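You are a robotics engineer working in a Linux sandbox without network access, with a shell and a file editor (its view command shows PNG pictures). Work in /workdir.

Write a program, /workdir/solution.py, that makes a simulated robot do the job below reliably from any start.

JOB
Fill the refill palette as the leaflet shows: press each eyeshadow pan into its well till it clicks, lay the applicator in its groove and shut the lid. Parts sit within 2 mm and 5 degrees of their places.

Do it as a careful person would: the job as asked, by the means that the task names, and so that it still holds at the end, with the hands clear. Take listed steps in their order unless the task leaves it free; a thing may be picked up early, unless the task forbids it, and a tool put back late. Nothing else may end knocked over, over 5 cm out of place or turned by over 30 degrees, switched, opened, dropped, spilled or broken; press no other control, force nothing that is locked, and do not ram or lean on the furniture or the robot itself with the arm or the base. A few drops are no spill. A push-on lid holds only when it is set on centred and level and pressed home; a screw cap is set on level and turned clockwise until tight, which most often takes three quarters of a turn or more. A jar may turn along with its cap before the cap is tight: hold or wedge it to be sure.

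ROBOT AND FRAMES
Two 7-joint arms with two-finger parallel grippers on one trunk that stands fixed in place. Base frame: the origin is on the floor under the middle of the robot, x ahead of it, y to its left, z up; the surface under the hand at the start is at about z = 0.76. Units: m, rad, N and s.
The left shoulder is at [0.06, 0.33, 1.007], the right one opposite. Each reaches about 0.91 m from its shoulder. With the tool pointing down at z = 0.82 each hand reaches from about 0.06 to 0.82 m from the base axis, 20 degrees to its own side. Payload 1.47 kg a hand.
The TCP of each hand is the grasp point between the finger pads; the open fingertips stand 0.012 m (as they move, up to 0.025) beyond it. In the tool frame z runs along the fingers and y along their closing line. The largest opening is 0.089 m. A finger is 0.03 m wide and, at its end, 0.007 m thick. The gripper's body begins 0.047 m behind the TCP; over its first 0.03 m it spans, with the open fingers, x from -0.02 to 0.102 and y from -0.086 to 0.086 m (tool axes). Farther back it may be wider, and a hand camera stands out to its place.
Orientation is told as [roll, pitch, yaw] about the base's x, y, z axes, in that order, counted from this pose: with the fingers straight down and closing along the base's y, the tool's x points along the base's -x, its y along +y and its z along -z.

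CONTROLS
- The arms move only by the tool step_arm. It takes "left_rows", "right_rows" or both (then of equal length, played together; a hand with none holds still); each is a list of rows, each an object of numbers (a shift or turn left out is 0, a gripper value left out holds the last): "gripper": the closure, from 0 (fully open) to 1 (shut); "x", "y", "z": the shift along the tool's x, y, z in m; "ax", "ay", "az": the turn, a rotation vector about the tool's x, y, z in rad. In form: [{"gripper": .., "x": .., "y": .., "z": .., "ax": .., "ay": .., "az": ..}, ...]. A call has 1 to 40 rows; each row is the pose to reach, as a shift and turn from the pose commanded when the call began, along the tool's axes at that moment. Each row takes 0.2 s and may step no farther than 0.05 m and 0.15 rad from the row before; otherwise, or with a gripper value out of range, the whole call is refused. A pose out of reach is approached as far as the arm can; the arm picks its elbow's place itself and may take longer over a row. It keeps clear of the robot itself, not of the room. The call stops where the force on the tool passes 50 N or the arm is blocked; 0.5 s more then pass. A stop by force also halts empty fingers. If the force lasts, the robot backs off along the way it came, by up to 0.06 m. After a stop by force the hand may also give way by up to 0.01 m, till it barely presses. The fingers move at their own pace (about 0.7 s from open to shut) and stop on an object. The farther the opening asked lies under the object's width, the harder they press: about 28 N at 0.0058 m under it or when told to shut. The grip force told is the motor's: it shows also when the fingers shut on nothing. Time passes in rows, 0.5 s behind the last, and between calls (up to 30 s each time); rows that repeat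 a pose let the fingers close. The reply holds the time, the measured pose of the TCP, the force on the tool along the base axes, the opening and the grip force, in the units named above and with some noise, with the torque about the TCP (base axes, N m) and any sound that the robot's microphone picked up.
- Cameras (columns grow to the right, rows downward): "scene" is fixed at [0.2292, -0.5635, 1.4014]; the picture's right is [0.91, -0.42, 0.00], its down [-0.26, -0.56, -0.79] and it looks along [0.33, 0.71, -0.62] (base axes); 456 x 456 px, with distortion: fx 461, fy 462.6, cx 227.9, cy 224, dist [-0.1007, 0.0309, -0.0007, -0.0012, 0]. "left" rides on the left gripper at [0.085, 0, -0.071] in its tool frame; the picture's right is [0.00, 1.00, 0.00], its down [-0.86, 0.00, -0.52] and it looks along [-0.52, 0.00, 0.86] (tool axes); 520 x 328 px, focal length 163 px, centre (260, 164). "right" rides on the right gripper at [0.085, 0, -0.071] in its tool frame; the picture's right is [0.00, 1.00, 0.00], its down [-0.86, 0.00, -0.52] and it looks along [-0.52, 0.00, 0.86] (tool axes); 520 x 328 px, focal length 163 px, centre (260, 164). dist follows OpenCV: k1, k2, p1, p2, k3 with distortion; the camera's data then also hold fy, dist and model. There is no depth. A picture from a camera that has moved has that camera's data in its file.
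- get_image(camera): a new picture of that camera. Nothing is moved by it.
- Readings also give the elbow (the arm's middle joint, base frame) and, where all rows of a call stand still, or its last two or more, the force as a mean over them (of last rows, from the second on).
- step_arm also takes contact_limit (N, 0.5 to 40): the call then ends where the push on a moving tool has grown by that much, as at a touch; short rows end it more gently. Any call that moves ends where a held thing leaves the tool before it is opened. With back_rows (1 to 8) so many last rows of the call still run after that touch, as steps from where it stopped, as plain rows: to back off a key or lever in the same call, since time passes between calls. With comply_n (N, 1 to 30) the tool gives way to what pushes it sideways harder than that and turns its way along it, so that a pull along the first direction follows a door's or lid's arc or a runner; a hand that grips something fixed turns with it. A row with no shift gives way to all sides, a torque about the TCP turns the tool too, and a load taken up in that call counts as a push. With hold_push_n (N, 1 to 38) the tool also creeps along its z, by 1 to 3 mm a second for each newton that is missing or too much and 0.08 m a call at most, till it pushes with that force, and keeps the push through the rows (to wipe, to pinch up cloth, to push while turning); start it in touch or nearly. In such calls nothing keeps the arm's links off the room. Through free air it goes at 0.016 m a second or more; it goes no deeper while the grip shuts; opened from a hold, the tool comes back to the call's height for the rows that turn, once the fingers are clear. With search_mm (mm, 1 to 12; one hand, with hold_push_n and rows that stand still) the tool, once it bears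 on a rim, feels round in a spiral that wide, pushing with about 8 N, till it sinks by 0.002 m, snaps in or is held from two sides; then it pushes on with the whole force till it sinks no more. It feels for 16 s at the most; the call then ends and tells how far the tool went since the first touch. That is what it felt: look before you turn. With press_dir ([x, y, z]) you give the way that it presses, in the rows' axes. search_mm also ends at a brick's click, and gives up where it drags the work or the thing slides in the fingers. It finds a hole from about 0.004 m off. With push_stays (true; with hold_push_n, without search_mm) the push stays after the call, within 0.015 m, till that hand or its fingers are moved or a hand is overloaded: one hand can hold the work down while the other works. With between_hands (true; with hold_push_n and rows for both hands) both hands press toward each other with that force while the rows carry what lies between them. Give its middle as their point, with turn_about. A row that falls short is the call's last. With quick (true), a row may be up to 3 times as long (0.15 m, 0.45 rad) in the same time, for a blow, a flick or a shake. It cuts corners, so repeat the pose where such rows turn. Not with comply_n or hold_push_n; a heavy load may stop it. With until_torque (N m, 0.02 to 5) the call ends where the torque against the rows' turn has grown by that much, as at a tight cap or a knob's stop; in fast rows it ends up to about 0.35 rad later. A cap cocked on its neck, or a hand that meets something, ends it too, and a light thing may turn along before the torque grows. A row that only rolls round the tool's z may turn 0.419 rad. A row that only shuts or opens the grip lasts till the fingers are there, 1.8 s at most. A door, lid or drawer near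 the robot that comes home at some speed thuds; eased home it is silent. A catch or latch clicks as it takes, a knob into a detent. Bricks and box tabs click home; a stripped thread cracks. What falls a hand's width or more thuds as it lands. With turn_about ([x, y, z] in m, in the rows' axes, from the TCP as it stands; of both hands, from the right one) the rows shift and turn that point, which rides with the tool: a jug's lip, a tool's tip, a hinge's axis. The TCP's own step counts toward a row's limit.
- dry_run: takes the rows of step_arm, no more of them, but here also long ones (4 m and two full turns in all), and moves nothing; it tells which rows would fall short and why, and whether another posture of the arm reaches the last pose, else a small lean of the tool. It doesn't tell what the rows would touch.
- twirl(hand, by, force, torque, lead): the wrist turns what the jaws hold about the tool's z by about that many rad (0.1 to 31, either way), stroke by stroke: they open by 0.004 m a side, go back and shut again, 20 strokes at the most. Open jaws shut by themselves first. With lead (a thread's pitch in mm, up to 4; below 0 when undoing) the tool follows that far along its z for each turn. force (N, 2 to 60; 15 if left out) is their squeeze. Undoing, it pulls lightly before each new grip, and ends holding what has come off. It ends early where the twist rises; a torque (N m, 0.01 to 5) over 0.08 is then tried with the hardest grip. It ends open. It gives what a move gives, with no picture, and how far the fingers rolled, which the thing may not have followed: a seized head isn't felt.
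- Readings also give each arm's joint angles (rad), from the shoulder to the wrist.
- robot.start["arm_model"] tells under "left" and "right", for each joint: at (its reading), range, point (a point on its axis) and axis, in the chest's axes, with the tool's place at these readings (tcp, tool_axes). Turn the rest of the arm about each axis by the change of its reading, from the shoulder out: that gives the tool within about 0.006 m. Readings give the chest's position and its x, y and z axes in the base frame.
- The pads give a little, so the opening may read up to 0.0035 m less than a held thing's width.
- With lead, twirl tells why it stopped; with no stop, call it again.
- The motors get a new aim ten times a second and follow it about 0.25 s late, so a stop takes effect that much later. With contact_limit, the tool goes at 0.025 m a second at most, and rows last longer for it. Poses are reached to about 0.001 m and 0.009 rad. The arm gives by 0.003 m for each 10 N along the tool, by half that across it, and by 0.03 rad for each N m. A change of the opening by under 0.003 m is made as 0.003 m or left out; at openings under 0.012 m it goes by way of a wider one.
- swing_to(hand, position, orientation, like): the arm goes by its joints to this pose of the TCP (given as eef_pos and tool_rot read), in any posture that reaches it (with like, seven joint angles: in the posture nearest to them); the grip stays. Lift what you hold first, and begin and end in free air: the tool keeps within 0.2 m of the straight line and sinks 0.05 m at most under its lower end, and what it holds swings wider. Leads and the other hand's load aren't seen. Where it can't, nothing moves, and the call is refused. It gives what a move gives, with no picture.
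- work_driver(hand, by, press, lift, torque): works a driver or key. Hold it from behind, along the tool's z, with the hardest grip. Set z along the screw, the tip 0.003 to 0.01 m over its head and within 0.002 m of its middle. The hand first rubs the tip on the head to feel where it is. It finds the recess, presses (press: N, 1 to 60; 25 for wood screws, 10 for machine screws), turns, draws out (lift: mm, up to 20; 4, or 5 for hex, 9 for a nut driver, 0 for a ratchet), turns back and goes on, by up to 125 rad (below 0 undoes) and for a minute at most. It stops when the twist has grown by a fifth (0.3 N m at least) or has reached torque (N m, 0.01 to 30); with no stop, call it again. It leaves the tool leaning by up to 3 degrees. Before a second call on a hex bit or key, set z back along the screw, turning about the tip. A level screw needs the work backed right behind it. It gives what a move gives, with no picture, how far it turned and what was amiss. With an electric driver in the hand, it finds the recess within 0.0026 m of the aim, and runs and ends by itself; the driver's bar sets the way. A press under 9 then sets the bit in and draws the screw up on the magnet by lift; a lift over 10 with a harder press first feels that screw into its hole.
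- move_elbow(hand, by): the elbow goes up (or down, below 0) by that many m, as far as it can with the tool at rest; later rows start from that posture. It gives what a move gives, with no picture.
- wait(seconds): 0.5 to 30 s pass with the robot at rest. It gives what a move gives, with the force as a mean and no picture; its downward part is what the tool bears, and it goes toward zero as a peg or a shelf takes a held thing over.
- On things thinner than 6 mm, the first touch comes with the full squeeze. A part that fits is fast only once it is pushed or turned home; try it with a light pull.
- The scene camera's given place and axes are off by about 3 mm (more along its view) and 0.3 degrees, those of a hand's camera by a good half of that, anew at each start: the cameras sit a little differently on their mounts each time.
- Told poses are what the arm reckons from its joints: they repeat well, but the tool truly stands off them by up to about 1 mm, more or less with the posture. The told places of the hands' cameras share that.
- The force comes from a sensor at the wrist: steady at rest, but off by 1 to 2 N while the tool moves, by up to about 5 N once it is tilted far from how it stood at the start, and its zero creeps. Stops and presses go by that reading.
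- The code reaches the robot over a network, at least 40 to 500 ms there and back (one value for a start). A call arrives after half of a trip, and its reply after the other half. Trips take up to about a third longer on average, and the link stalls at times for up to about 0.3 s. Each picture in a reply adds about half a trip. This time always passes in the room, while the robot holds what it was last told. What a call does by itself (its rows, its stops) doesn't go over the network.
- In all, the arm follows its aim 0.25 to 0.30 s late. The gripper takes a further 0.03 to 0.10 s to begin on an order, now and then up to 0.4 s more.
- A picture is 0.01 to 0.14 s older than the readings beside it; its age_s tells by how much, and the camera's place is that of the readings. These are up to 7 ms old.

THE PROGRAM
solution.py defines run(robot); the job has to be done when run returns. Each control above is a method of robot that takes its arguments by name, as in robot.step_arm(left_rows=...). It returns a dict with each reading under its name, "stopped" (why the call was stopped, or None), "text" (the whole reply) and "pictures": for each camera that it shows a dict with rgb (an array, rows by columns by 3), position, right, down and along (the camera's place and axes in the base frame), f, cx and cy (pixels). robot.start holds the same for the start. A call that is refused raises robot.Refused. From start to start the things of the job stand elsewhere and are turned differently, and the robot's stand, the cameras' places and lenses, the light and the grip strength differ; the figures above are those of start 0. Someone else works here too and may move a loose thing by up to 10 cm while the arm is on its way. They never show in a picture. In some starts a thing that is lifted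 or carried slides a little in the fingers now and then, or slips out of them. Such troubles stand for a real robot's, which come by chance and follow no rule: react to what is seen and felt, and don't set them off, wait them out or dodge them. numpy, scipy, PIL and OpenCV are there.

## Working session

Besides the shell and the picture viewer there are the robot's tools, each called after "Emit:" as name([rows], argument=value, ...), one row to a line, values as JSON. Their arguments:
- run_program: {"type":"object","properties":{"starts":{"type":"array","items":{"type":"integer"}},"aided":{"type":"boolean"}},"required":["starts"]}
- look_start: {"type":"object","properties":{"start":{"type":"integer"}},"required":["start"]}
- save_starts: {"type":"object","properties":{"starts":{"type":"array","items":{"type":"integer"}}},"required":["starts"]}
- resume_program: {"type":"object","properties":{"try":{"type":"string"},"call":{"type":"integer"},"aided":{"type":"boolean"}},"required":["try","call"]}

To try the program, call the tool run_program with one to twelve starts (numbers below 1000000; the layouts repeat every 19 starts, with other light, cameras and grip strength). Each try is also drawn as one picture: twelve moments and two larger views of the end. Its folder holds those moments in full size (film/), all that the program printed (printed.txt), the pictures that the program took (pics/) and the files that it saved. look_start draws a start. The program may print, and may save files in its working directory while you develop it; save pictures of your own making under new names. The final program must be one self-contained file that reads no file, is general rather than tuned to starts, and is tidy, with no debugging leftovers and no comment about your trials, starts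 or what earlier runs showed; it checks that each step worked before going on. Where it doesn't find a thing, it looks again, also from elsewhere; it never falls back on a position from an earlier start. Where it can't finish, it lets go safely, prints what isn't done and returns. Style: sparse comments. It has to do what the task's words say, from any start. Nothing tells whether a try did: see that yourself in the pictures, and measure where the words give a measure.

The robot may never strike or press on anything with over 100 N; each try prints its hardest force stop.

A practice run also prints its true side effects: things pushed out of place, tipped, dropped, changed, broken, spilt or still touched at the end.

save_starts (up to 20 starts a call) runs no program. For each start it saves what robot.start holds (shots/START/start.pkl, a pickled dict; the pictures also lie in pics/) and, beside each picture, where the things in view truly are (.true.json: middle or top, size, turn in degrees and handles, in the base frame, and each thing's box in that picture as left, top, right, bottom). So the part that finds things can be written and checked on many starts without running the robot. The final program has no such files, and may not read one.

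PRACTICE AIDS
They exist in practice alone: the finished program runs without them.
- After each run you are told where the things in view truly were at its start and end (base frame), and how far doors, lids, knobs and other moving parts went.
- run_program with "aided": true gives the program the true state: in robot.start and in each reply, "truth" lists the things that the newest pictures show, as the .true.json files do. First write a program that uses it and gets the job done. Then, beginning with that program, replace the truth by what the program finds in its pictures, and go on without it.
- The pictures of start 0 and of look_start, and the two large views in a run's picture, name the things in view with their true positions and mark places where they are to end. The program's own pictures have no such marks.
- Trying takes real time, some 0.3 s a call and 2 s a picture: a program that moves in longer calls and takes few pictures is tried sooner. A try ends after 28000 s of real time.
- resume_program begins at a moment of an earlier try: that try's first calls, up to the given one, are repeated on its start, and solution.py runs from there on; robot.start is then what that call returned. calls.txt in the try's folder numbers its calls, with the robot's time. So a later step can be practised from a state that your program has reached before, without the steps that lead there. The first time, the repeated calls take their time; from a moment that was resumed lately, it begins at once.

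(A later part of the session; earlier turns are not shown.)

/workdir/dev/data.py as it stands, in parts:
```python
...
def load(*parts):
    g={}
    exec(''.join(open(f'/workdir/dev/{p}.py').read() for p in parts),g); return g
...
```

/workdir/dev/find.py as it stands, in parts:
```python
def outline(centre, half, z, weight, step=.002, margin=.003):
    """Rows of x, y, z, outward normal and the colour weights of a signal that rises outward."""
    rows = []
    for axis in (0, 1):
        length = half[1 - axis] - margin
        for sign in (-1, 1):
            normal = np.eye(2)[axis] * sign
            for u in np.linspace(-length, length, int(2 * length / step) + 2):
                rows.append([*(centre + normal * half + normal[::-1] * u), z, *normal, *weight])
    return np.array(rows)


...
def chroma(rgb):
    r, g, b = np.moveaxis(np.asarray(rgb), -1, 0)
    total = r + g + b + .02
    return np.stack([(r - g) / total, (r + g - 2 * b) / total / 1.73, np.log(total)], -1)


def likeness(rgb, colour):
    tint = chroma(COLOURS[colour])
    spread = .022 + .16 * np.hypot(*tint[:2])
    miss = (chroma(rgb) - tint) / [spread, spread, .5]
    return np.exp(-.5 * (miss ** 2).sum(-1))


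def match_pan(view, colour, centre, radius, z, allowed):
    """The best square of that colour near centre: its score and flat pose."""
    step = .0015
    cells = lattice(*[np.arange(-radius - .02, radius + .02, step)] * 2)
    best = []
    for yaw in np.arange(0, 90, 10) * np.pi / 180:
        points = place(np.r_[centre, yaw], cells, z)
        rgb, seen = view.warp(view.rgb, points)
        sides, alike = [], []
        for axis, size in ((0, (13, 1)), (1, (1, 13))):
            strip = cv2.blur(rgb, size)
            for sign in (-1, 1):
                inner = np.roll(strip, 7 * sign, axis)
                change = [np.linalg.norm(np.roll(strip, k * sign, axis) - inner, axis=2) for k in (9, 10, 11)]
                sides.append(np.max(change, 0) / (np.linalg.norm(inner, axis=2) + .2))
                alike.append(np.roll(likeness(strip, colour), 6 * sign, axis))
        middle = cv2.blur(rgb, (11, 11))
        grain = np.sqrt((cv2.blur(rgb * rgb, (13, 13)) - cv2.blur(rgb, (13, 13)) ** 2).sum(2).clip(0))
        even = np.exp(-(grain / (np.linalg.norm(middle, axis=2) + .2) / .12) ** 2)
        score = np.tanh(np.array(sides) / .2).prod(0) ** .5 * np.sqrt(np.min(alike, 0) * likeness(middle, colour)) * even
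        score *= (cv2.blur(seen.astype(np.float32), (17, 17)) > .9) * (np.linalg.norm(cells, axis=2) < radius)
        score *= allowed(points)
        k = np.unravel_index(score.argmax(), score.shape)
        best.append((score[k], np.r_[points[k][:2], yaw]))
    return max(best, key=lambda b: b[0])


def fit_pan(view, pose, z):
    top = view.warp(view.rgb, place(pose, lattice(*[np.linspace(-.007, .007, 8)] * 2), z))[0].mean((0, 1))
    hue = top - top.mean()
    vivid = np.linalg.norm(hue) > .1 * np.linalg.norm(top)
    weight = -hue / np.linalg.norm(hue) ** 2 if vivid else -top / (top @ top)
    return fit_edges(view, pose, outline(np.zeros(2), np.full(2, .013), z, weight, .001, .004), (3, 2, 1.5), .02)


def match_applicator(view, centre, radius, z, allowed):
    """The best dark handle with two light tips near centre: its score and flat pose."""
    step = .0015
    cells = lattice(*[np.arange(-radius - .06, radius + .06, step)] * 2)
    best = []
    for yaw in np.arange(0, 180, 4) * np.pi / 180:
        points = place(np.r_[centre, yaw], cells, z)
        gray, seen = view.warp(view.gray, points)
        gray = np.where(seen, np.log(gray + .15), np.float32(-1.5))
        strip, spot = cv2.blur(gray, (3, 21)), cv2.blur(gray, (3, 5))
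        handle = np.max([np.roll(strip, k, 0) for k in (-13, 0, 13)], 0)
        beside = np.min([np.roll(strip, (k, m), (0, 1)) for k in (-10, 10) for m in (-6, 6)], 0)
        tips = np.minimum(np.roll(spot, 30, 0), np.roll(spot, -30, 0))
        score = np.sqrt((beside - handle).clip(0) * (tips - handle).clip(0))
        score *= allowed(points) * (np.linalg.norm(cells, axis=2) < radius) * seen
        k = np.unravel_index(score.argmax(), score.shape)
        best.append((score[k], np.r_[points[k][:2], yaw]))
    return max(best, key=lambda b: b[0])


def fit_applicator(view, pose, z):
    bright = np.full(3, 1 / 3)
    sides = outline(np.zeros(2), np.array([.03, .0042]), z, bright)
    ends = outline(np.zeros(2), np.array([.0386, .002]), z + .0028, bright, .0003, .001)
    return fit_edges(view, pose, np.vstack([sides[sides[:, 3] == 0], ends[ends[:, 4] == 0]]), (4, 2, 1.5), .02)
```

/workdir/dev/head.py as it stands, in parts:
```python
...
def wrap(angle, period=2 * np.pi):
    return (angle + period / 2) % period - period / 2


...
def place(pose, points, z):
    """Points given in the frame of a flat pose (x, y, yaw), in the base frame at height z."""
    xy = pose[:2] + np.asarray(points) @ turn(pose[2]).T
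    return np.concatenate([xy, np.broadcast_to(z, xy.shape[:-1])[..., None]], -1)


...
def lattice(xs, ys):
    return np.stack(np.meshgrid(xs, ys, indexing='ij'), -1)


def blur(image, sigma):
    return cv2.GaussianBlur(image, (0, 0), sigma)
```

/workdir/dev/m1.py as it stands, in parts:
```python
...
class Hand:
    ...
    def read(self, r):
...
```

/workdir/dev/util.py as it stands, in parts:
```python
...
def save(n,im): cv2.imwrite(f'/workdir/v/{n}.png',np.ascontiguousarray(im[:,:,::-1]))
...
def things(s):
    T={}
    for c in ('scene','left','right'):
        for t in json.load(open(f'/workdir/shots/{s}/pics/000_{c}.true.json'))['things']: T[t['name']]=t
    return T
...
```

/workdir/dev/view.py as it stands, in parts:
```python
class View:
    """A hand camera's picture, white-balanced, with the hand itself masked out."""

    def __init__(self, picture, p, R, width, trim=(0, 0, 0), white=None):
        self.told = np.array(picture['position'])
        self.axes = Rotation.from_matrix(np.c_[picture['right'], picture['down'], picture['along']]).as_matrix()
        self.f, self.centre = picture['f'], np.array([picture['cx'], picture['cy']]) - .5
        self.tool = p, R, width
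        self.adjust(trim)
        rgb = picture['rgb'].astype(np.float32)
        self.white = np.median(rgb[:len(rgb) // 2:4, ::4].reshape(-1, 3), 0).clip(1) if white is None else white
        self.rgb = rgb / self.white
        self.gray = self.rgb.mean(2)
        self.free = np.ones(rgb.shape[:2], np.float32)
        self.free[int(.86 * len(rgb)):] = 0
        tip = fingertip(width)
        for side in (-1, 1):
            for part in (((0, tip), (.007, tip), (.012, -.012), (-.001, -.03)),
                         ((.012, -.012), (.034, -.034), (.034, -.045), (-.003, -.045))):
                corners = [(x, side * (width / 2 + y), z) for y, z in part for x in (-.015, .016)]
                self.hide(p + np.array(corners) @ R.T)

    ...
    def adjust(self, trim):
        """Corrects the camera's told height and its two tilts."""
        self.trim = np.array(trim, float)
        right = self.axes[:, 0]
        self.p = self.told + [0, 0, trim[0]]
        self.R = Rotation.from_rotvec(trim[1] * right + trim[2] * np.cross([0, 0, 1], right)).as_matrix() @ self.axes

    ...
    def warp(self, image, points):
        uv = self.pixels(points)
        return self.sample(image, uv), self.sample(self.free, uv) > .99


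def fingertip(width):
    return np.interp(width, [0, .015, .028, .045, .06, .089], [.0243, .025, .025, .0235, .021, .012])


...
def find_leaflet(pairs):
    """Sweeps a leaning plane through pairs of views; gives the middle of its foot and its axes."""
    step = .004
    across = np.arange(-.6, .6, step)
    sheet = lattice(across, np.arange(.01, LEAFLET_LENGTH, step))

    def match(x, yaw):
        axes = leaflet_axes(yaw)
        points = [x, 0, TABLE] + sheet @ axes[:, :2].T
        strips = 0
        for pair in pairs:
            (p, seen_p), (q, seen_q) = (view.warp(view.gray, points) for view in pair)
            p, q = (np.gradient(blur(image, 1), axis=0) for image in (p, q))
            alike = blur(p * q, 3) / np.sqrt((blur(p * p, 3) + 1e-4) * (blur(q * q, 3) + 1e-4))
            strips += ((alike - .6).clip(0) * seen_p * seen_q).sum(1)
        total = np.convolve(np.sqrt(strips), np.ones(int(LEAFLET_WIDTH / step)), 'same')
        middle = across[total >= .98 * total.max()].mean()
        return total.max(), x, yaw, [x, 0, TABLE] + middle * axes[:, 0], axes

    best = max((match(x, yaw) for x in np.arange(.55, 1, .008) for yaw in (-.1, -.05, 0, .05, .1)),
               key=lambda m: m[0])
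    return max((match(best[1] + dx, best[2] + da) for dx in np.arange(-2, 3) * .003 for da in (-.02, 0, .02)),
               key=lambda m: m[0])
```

```bash
cd /workdir; python - <<'E'
s=open('dev/find.py').read()
a=s.index("def match_pan"); b=s.index("def fit_pan")
s=s[:a]+'''def match_pans(view, centre, radius, z, allowed):
    """For each colour, the score and flat pose of the likeliest square top near centre."""
    cells = lattice(*[np.arange(-radius - .02, radius + .02, .0015)] * 2)
    best = {colour: (0, None) for colour in COLOURS}
    for yaw in np.radians(np.arange(0, 90, 10)):
        points = place(np.r_[centre, yaw], cells, z)
        rgb, seen = view.warp(view.rgb, points)
        middle = cv2.blur(rgb, (13, 13))
        level = np.linalg.norm(middle, axis=2) + .2
        grain = (cv2.blur(rgb * rgb, (13, 13)) - middle ** 2).sum(2)
        square = np.exp(-grain / (.14 * level) ** 2)
        for axis, size in ((0, (13, 1)), (1, (1, 13))):
            strip = cv2.blur(rgb, size)
            for sign in (-1, 1):
                inner = np.roll(strip, 7 * sign, axis)
                change = np.max([((np.roll(strip, k * sign, axis) - inner) ** 2).sum(2) for k in (9, 10, 11)], 0)
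                square *= np.sqrt(np.tanh(np.sqrt(change) / level / .2))
        square *= (cv2.blur(seen.astype(np.float32), (17, 17)) > .9) * (np.linalg.norm(cells, axis=2) < radius)
        peaks = (square > .1) & (square == cv2.dilate(square, np.ones((5, 5))))
        for colour in COLOURS:
            score = square[peaks] * likeness(middle[peaks], colour) * allowed(points[peaks], colour)
            if score.size and score.max() > best[colour][0]:
                best[colour] = score.max(), np.r_[points[peaks][score.argmax(), :2], yaw]
    return best


'''+s[b:]
s=s.replace("score *= allowed(points) * (np","score *= allowed(points, 'applicator') * (np").replace("np.arange(0, 180, 4) * np.pi / 180","np.radians(np.arange(0, 180, 4))")
s=s.replace("""        score = np.sqrt((beside - handle).clip(0) * (tips - handle).clip(0))
""","""        score = np.sqrt((beside - handle).clip(0) * (tips - handle).clip(0))
        score *= np.interp(np.minimum(np.roll(warm, 30, 0), np.roll(warm, -30, 0)), [0, .02], [.4, 1])
""").replace("""        strip, spot =""","""        warm = cv2.blur(view.warp(redness, points)[0], (3, 5))
        strip, spot =""").replace("""    cells = lattice(*[np.arange(-radius - .06, radius + .06, step)] * 2)
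""","""    cells = lattice(*[np.arange(-radius - .06, radius + .06, step)] * 2)
    redness = chroma(view.rgb)[..., 0].astype(np.float32)
""")
s+='''

def centre_on_fingers(view):
    """Shifts the camera's trim sideways until the fingers stand symmetric."""
    p, R, width = view.tool
    offsets = np.arange(-.005, .00501, .0001)
    depth = fingertip(width) - np.linspace(.003, .012, 10)[:, None]
    shift = 0
    for side in (-1, 1):
        across = np.stack(np.broadcast_arrays(.015, side * (width / 2 + .007 + offsets), depth), -1)
        slope = gaussian_filter1d(np.log(view.warp(view.gray, p + across @ R.T)[0] + .2), 4, axis=1, order=1)
        shift += side * np.median(offsets[slope.argmax(1)]) / 2
    view.side -= shift
    view.adjust(view.trim)
'''
open('dev/find.py','w').write(s)
s=open('dev/view.py').read()
s=s.replace("trim=(0, 0, 0), white=None):","trim=(0, 0, 0), side=0., white=None):").replace("        self.tool = p, R, width\n","        self.tool, self.side = (p, R, width), side\n")
s=s.replace("self.p = self.told + [0, 0, trim[0]]","self.p = self.told + [0, 0, trim[0]] + self.side * right")
s=s.replace("for side in (-1, 1):\n            for part","for sign in (-1, 1):\n            for part").replace("(x, side * (width / 2 + y), z)","(x, sign * (width / 2 + y), z)")
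s=s.replace("""    return max((match(best[1] + dx, best[2] + da) for dx in np.arange(-2, 3) * .003 for da in (-.02, 0, .02)),
               key=lambda m: m[0])""","""    best = max((match(best[1] + dx, best[2] + da) for dx in np.arange(-2, 3) * .003 for da in (-.02, 0, .02)),
               key=lambda m: m[0])
    return best[0], best[3], best[4]""").replace("gives the middle of its foot and its axes.","gives its score, the middle of its foot and its axes.")
open('dev/view.py','w').write(s)
E
cat > t.py <<'E'
from dev.data import *
globals().update(load('head','view','find'))
np.set_printoptions(precision=1,suppress=True,linewidth=200)
X0=dict(zip(range(19,29),(0.676, 0.716, 0.675, 0.731, 0.825, 0.788, 0.777, 0.777, 0.734, 0.782)))
def err(p,t,per=360): return np.r_[(p[:2]-t['centre'][:2])*1000,wrap(np.degrees(p[2])-t['yaw'],per)] if p is not None else np.full(3,999.)
for s in range(19,29):
    T=things(s%19); out=''; t0=time.time()
    V=[View(r['pictures'][r['side']],*r['arm']) for t,r in log('009',s)]
    allowed=lambda P,c:(P[...,0]<X0[s]-.01)|(P[...,1]>.15)
    F=[]
    for v in V:
        cen=np.array([.6,v.p[1]*1.1]); f=match_pans(v,cen,.27,.777,allowed); f['app']=match_applicator(v,cen,.27,.775,allowed); F.append(f)
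    for c in F[0]:
        R=[]
        for f in F:
            sc,p=f[c]
            e=err(p,T[c+' eyeshadow pan' if c!='app' else 'eyeshadow applicator'],90 if c!='app' else 180); R.append((sc,np.hypot(*e[:2]),e[2]))
        R=np.array(R); good=R[:,1]<12
        out+=f" {c[:3]} {R[good,0].max(initial=0):.2f}/{R[~good,0].max(initial=0):.2f}"
    ds=[]
    for v in V: centre_on_fingers(v); ds.append(v.side*1000)
    print(s,out,round(time.time()-t0,1),np.array(ds),flush=True)
E
timeout 550 python t.py
```

```text
19  cre 0.80/0.26 yel 0.84/0.09 ora 0.91/0.06 red 0.87/0.04 pin 0.73/0.03 gre 0.87/0.00 tea 0.79/0.00 blu 0.96/0.01 pur 0.88/0.00 bro 0.92/0.00 app 0.51/0.28 6.5 [-0.1  1.1  0.6  1.2]
20  cre 0.85/0.28 yel 0.78/0.07 ora 0.91/0.06 red 0.66/0.06 pin 0.81/0.02 gre 0.92/0.00 tea 0.66/0.00 blu 0.94/0.01 pur 0.85/0.00 bro 0.72/0.01 app 0.49/0.43 5.8 [ 0.9 -0.4  0.8 -0.6]
21  cre 0.79/0.29 yel 0.74/0.08 ora 0.90/0.07 red 0.72/0.05 pin 0.62/0.02 gre 0.80/0.00 tea 0.70/0.00 blu 0.95/0.00 pur 0.76/0.00 bro 0.85/0.01 app 0.51/0.51 6.7 [ 2.1  0.   1.4 -0.2]
22  cre 0.73/0.23 yel 0.78/0.09 ora 0.82/0.08 red 0.73/0.04 pin 0.62/0.02 gre 0.89/0.00 tea 0.67/0.00 blu 0.89/0.01 pur 0.84/0.00 bro 0.74/0.00 app 0.51/0.36 6.8 [ 0.9 -0.5  1.1  0.3]
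23  cre 0.89/0.20 yel 0.71/0.06 ora 0.87/0.08 red 0.65/0.06 pin 0.85/0.03 gre 0.00/0.00 tea 0.66/0.00 blu 0.88/0.01 pur 0.76/0.00 bro 0.81/0.00 app 0.67/0.68 6.3 [ 0.2 -1.7  0.5 -1.9]
24  cre 0.84/0.26 yel 0.64/0.06 ora 0.88/0.07 red 0.57/0.06 pin 0.81/0.03 gre 0.58/0.00 tea 0.59/0.00 blu 0.91/0.01 pur 0.84/0.00 bro 0.72/0.00 app 0.58/0.43 5.6 [-1.7  0.7 -0.7  0.9]
25  cre 0.71/0.22 yel 0.65/0.06 ora 0.79/0.07 red 0.53/0.05 pin 0.68/0.03 gre 0.77/0.00 tea 0.51/0.00 blu 0.87/0.01 pur 0.83/0.00 bro 0.20/0.02 app 0.56/0.28 5.5 [-0.1  0.   2.5  0. ]
26  cre 0.76/0.26 yel 0.87/0.05 ora 0.73/0.08 red 0.89/0.05 pin 0.70/0.02 gre 0.70/0.00 tea 0.60/0.00 blu 0.81/0.01 pur 0.87/0.00 bro 0.00/0.18 app 0.52/0.26 5.7 [ 1.3  0.2 -1.  -0.6]
27  cre 0.68/0.24 yel 0.82/0.07 ora 0.73/0.07 red 0.82/0.04 pin 0.62/0.03 gre 0.74/0.00 tea 0.80/0.00 blu 0.80/0.01 pur 0.84/0.00 bro 0.55/0.00 app 0.43/0.43 6.5 [-1.1  1.6 -0.8  1.6]
28  cre 0.84/0.26 yel 0.70/0.06 ora 0.88/0.07 red 0.66/0.06 pin 0.68/0.03 gre 0.81/0.00 tea 0.65/0.00 blu 0.90/0.01 pur 0.77/0.00 bro 0.87/0.01 app 0.57/0.28 6.4 [-0.9  2.6 -0.4  2.4]
```

```bash
cd /workdir; cat > t.py <<'E'
from dev.data import *
globals().update(load('head','view','find'))
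np.set_printoptions(precision=3,suppress=True,linewidth=200)
X0=dict(zip(range(19,29),(0.676, 0.716, 0.675, 0.731, 0.825, 0.788, 0.777, 0.777, 0.734, 0.782)))
rows=[]
for s in range(19,29):
    T=things(s%19); ims=[]
    V=[View(r['pictures'][r['side']],*r['arm']) for t,r in log('009',s)]
    allowed=lambda P,c:(P[...,0]<X0[s]-.01)|(P[...,1]>.15)
    for v in V:
        cen=np.array([.6,v.p[1]*1.1]); sc,p=match_applicator(v,cen,.27,.775,allowed)
        im=(v.warp(v.rgb,place(p,lattice(np.arange(-.025,.025,.0008),np.arange(-.08,.08,.0008))[...,::-1],.775))[0]*150).clip(0,255).astype(np.uint8)
        cv2.putText(im,f'{sc:.2f}',(2,12),0,.4,(255,0,0)); ims.append(im)
    sc,p=match_pans(V[0],np.array([.6,.3]),.2,.777,allowed)['cream']
    im=(V[0].warp(V[0].rgb,place(p,lattice(np.arange(-.025,.025,.0008),np.arange(-.08,.08,.0008))[...,::-1],.777))[0]*150).clip(0,255).astype(np.uint8)
    cv2.putText(im,f'{sc:.2f}',(2,12),0,.4,(255,0,0)); ims.append(im)
    rows.append(np.hstack(ims))
save('a',np.vstack(rows))
E
timeout 550 python t.py
```

```text
(no output)
```

View /workdir/v/a.png

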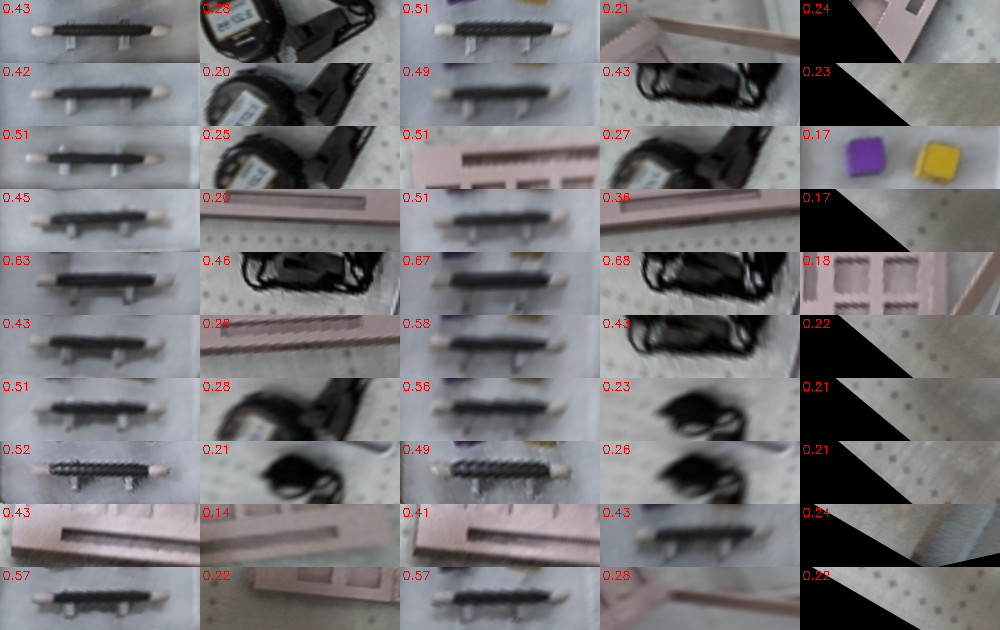

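```bash
cd /workdir; python - <<'E'
s=open('dev/find.py').read()
a=s.index("def match_applicator"); b=s.index("def fit_applicator")
s=s[:a]+'''def match_applicator(view, centre, radius, z, allowed):
    """The score and flat pose of the likeliest thin black handle with two light tips near centre."""
    cells = lattice(*[np.arange(-radius - .06, radius + .06, .0015)] * 2)
    shade = view.gray + 4 * (view.rgb[..., 0] - view.rgb[..., 1] - .02).clip(0, .06)
    best = []
    for yaw in np.radians(np.arange(0, 180, 4)):
        points = place(np.r_[centre, yaw], cells, z)
        gray, seen = view.warp(view.gray, points)
        gray *= seen
        handle = cv2.dilate(cv2.blur(view.warp(shade, points)[0], (3, 9)), np.ones((37, 1)))
        beside = cv2.erode(cv2.blur(gray, (3, 15)), np.ones((33, 1)))
        beside = np.minimum(np.roll(beside, 7, 1), np.roll(beside, -7, 1))
        spot = cv2.blur(gray, (3, 5))
        tips = np.minimum(np.roll(spot, 30, 0), np.roll(spot, -30, 0))
        score = np.sqrt((1 - (handle + .1) / (beside + .1)).clip(0) * (1 - (handle + .1) / (tips + .1)).clip(0))
        score *= allowed(points, 'applicator') * (np.linalg.norm(cells, axis=2) < radius) * seen
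        k = np.unravel_index(score.argmax(), score.shape)
        best.append((score[k], np.r_[points[k][:2], yaw]))
    return max(best, key=lambda b: b[0])


'''+s[b:]
a=s.index("def centre_on_fingers")
s=s[:a]+'''def finger_offset(view):
    """How far the camera must be shifted to its right for the fingers to stand symmetric."""
    p, R, width = view.tool
    across = np.arange(-.03, .03001, .0002)
    depth = fingertip(width) - np.linspace(.002, .016, 15)[:, None]
    face = view.warp(view.gray, p + np.stack(np.broadcast_arrays(.015, across, depth), -1) @ R.T)[0]
    slope = np.gradient(blur(face.clip(.25, .55), 1), axis=1)
    mirror = sum(np.convolve(row, -row) for row in slope)[len(across) - 51:len(across) + 50]
    return view.side - (mirror.argmax() - 50) * .0001
'''
open('dev/find.py','w').write(s)
E
cat > t.py <<'E'
from dev.data import *
globals().update(load('head','view','find'))
np.set_printoptions(precision=1,suppress=True,linewidth=200)
X0=dict(zip(range(19,29),(0.676, 0.716, 0.675, 0.731, 0.825, 0.788, 0.777, 0.777, 0.734, 0.782)))
for s in range(19,29):
    T=things(s%19); out=''
    V=[View(r['pictures'][r['side']],*r['arm']) for t,r in log('009',s)]
    allowed=lambda P,c:(P[...,0]<X0[s]-.01)|(P[...,1]>.15)
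    for v in V:
        cen=np.array([.6,v.p[1]*1.1]); sc,p=match_applicator(v,cen,.27,.775,allowed)
        out+=f" {sc:.2f}{'+' if np.hypot(*(p[:2]-T['eyeshadow applicator']['centre'][:2]))<.012 else '-'}"
    print(s,out,np.array([finger_offset(v)*1000 for v in V]))
print(np.array([finger_offset(View(r['pictures'][r['side']],*r['arm']))*1000 for t,r in log('008',11)]))
print(np.array([r['arm'][2]*1000 for t,r in log('008',11)]).round())
E
timeout 550 python t.py
```

```text
19  0.56+ 0.19- 0.61+ 0.16- [-0.5  1.   0.6  1.2]
20  0.56+ 0.22- 0.57+ 0.38- [ 4.8 -0.2  0.6 -0.6]
21  0.57+ 0.21- 0.62+ 0.22- [ 4.1  0.   1.2 -0.3]
22  0.49+ 0.25- 0.49+ 0.25- [ 0.9 -0.5  1.   0.3]
23  0.54+ 0.37- 0.59+ 0.50- [ 0.1 -1.8  0.6 -1.9]
24  0.53+ 0.24- 0.60+ 0.25- [-1.7  0.8 -0.6  1. ]
25  0.54+ 0.25- 0.59+ 0.24- [-0.2  0.  -0.1  0. ]
26  0.48+ 0.21- 0.52+ 0.16- [-1.7  0.1 -0.9 -0.6]
27  0.40+ 0.22- 0.44+ 0.50+ [-1.1  1.6 -0.9  1.6]
28  0.58+ 0.21- 0.61+ 0.26- [-0.9  2.7 -0.4  2.4]
[ 0.9  1.   1.5  1.   1.   1.2  0.7  0.9  0.8  1.2  1.1 -3.6  0.9  0.8  0.9  0.8  0.7  1.1  0.8  1.2  1.2  0.8  0.6  0.8  0.9  1.3  0.1  1.5  1.3  0.7 -1.1 -1.5  0.8  0.8  1.1  0.8  1.7  1.1  1.1
  1.2  1.   1.2  1.1  1.1  1.   0.8  1.3  1.1  1.   1.   1.1  1.1  1.2  1.1  1.1]
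[28. 50. 50. 28. 28. 28. 28. 28. 31. 50. 50. 28. 28. 28. 28. 28. 31. 50. 50. 28. 28. 28. 28. 28. 31. 50. 50. 28. 28. 28. 28. 28. 31. 31. 24. 24.  9.  9.  9.  9. 13.  0.  0.  0.  0.  0.  0.  0.  0.
  0.  0.  0.  0.  0.  0.]
```

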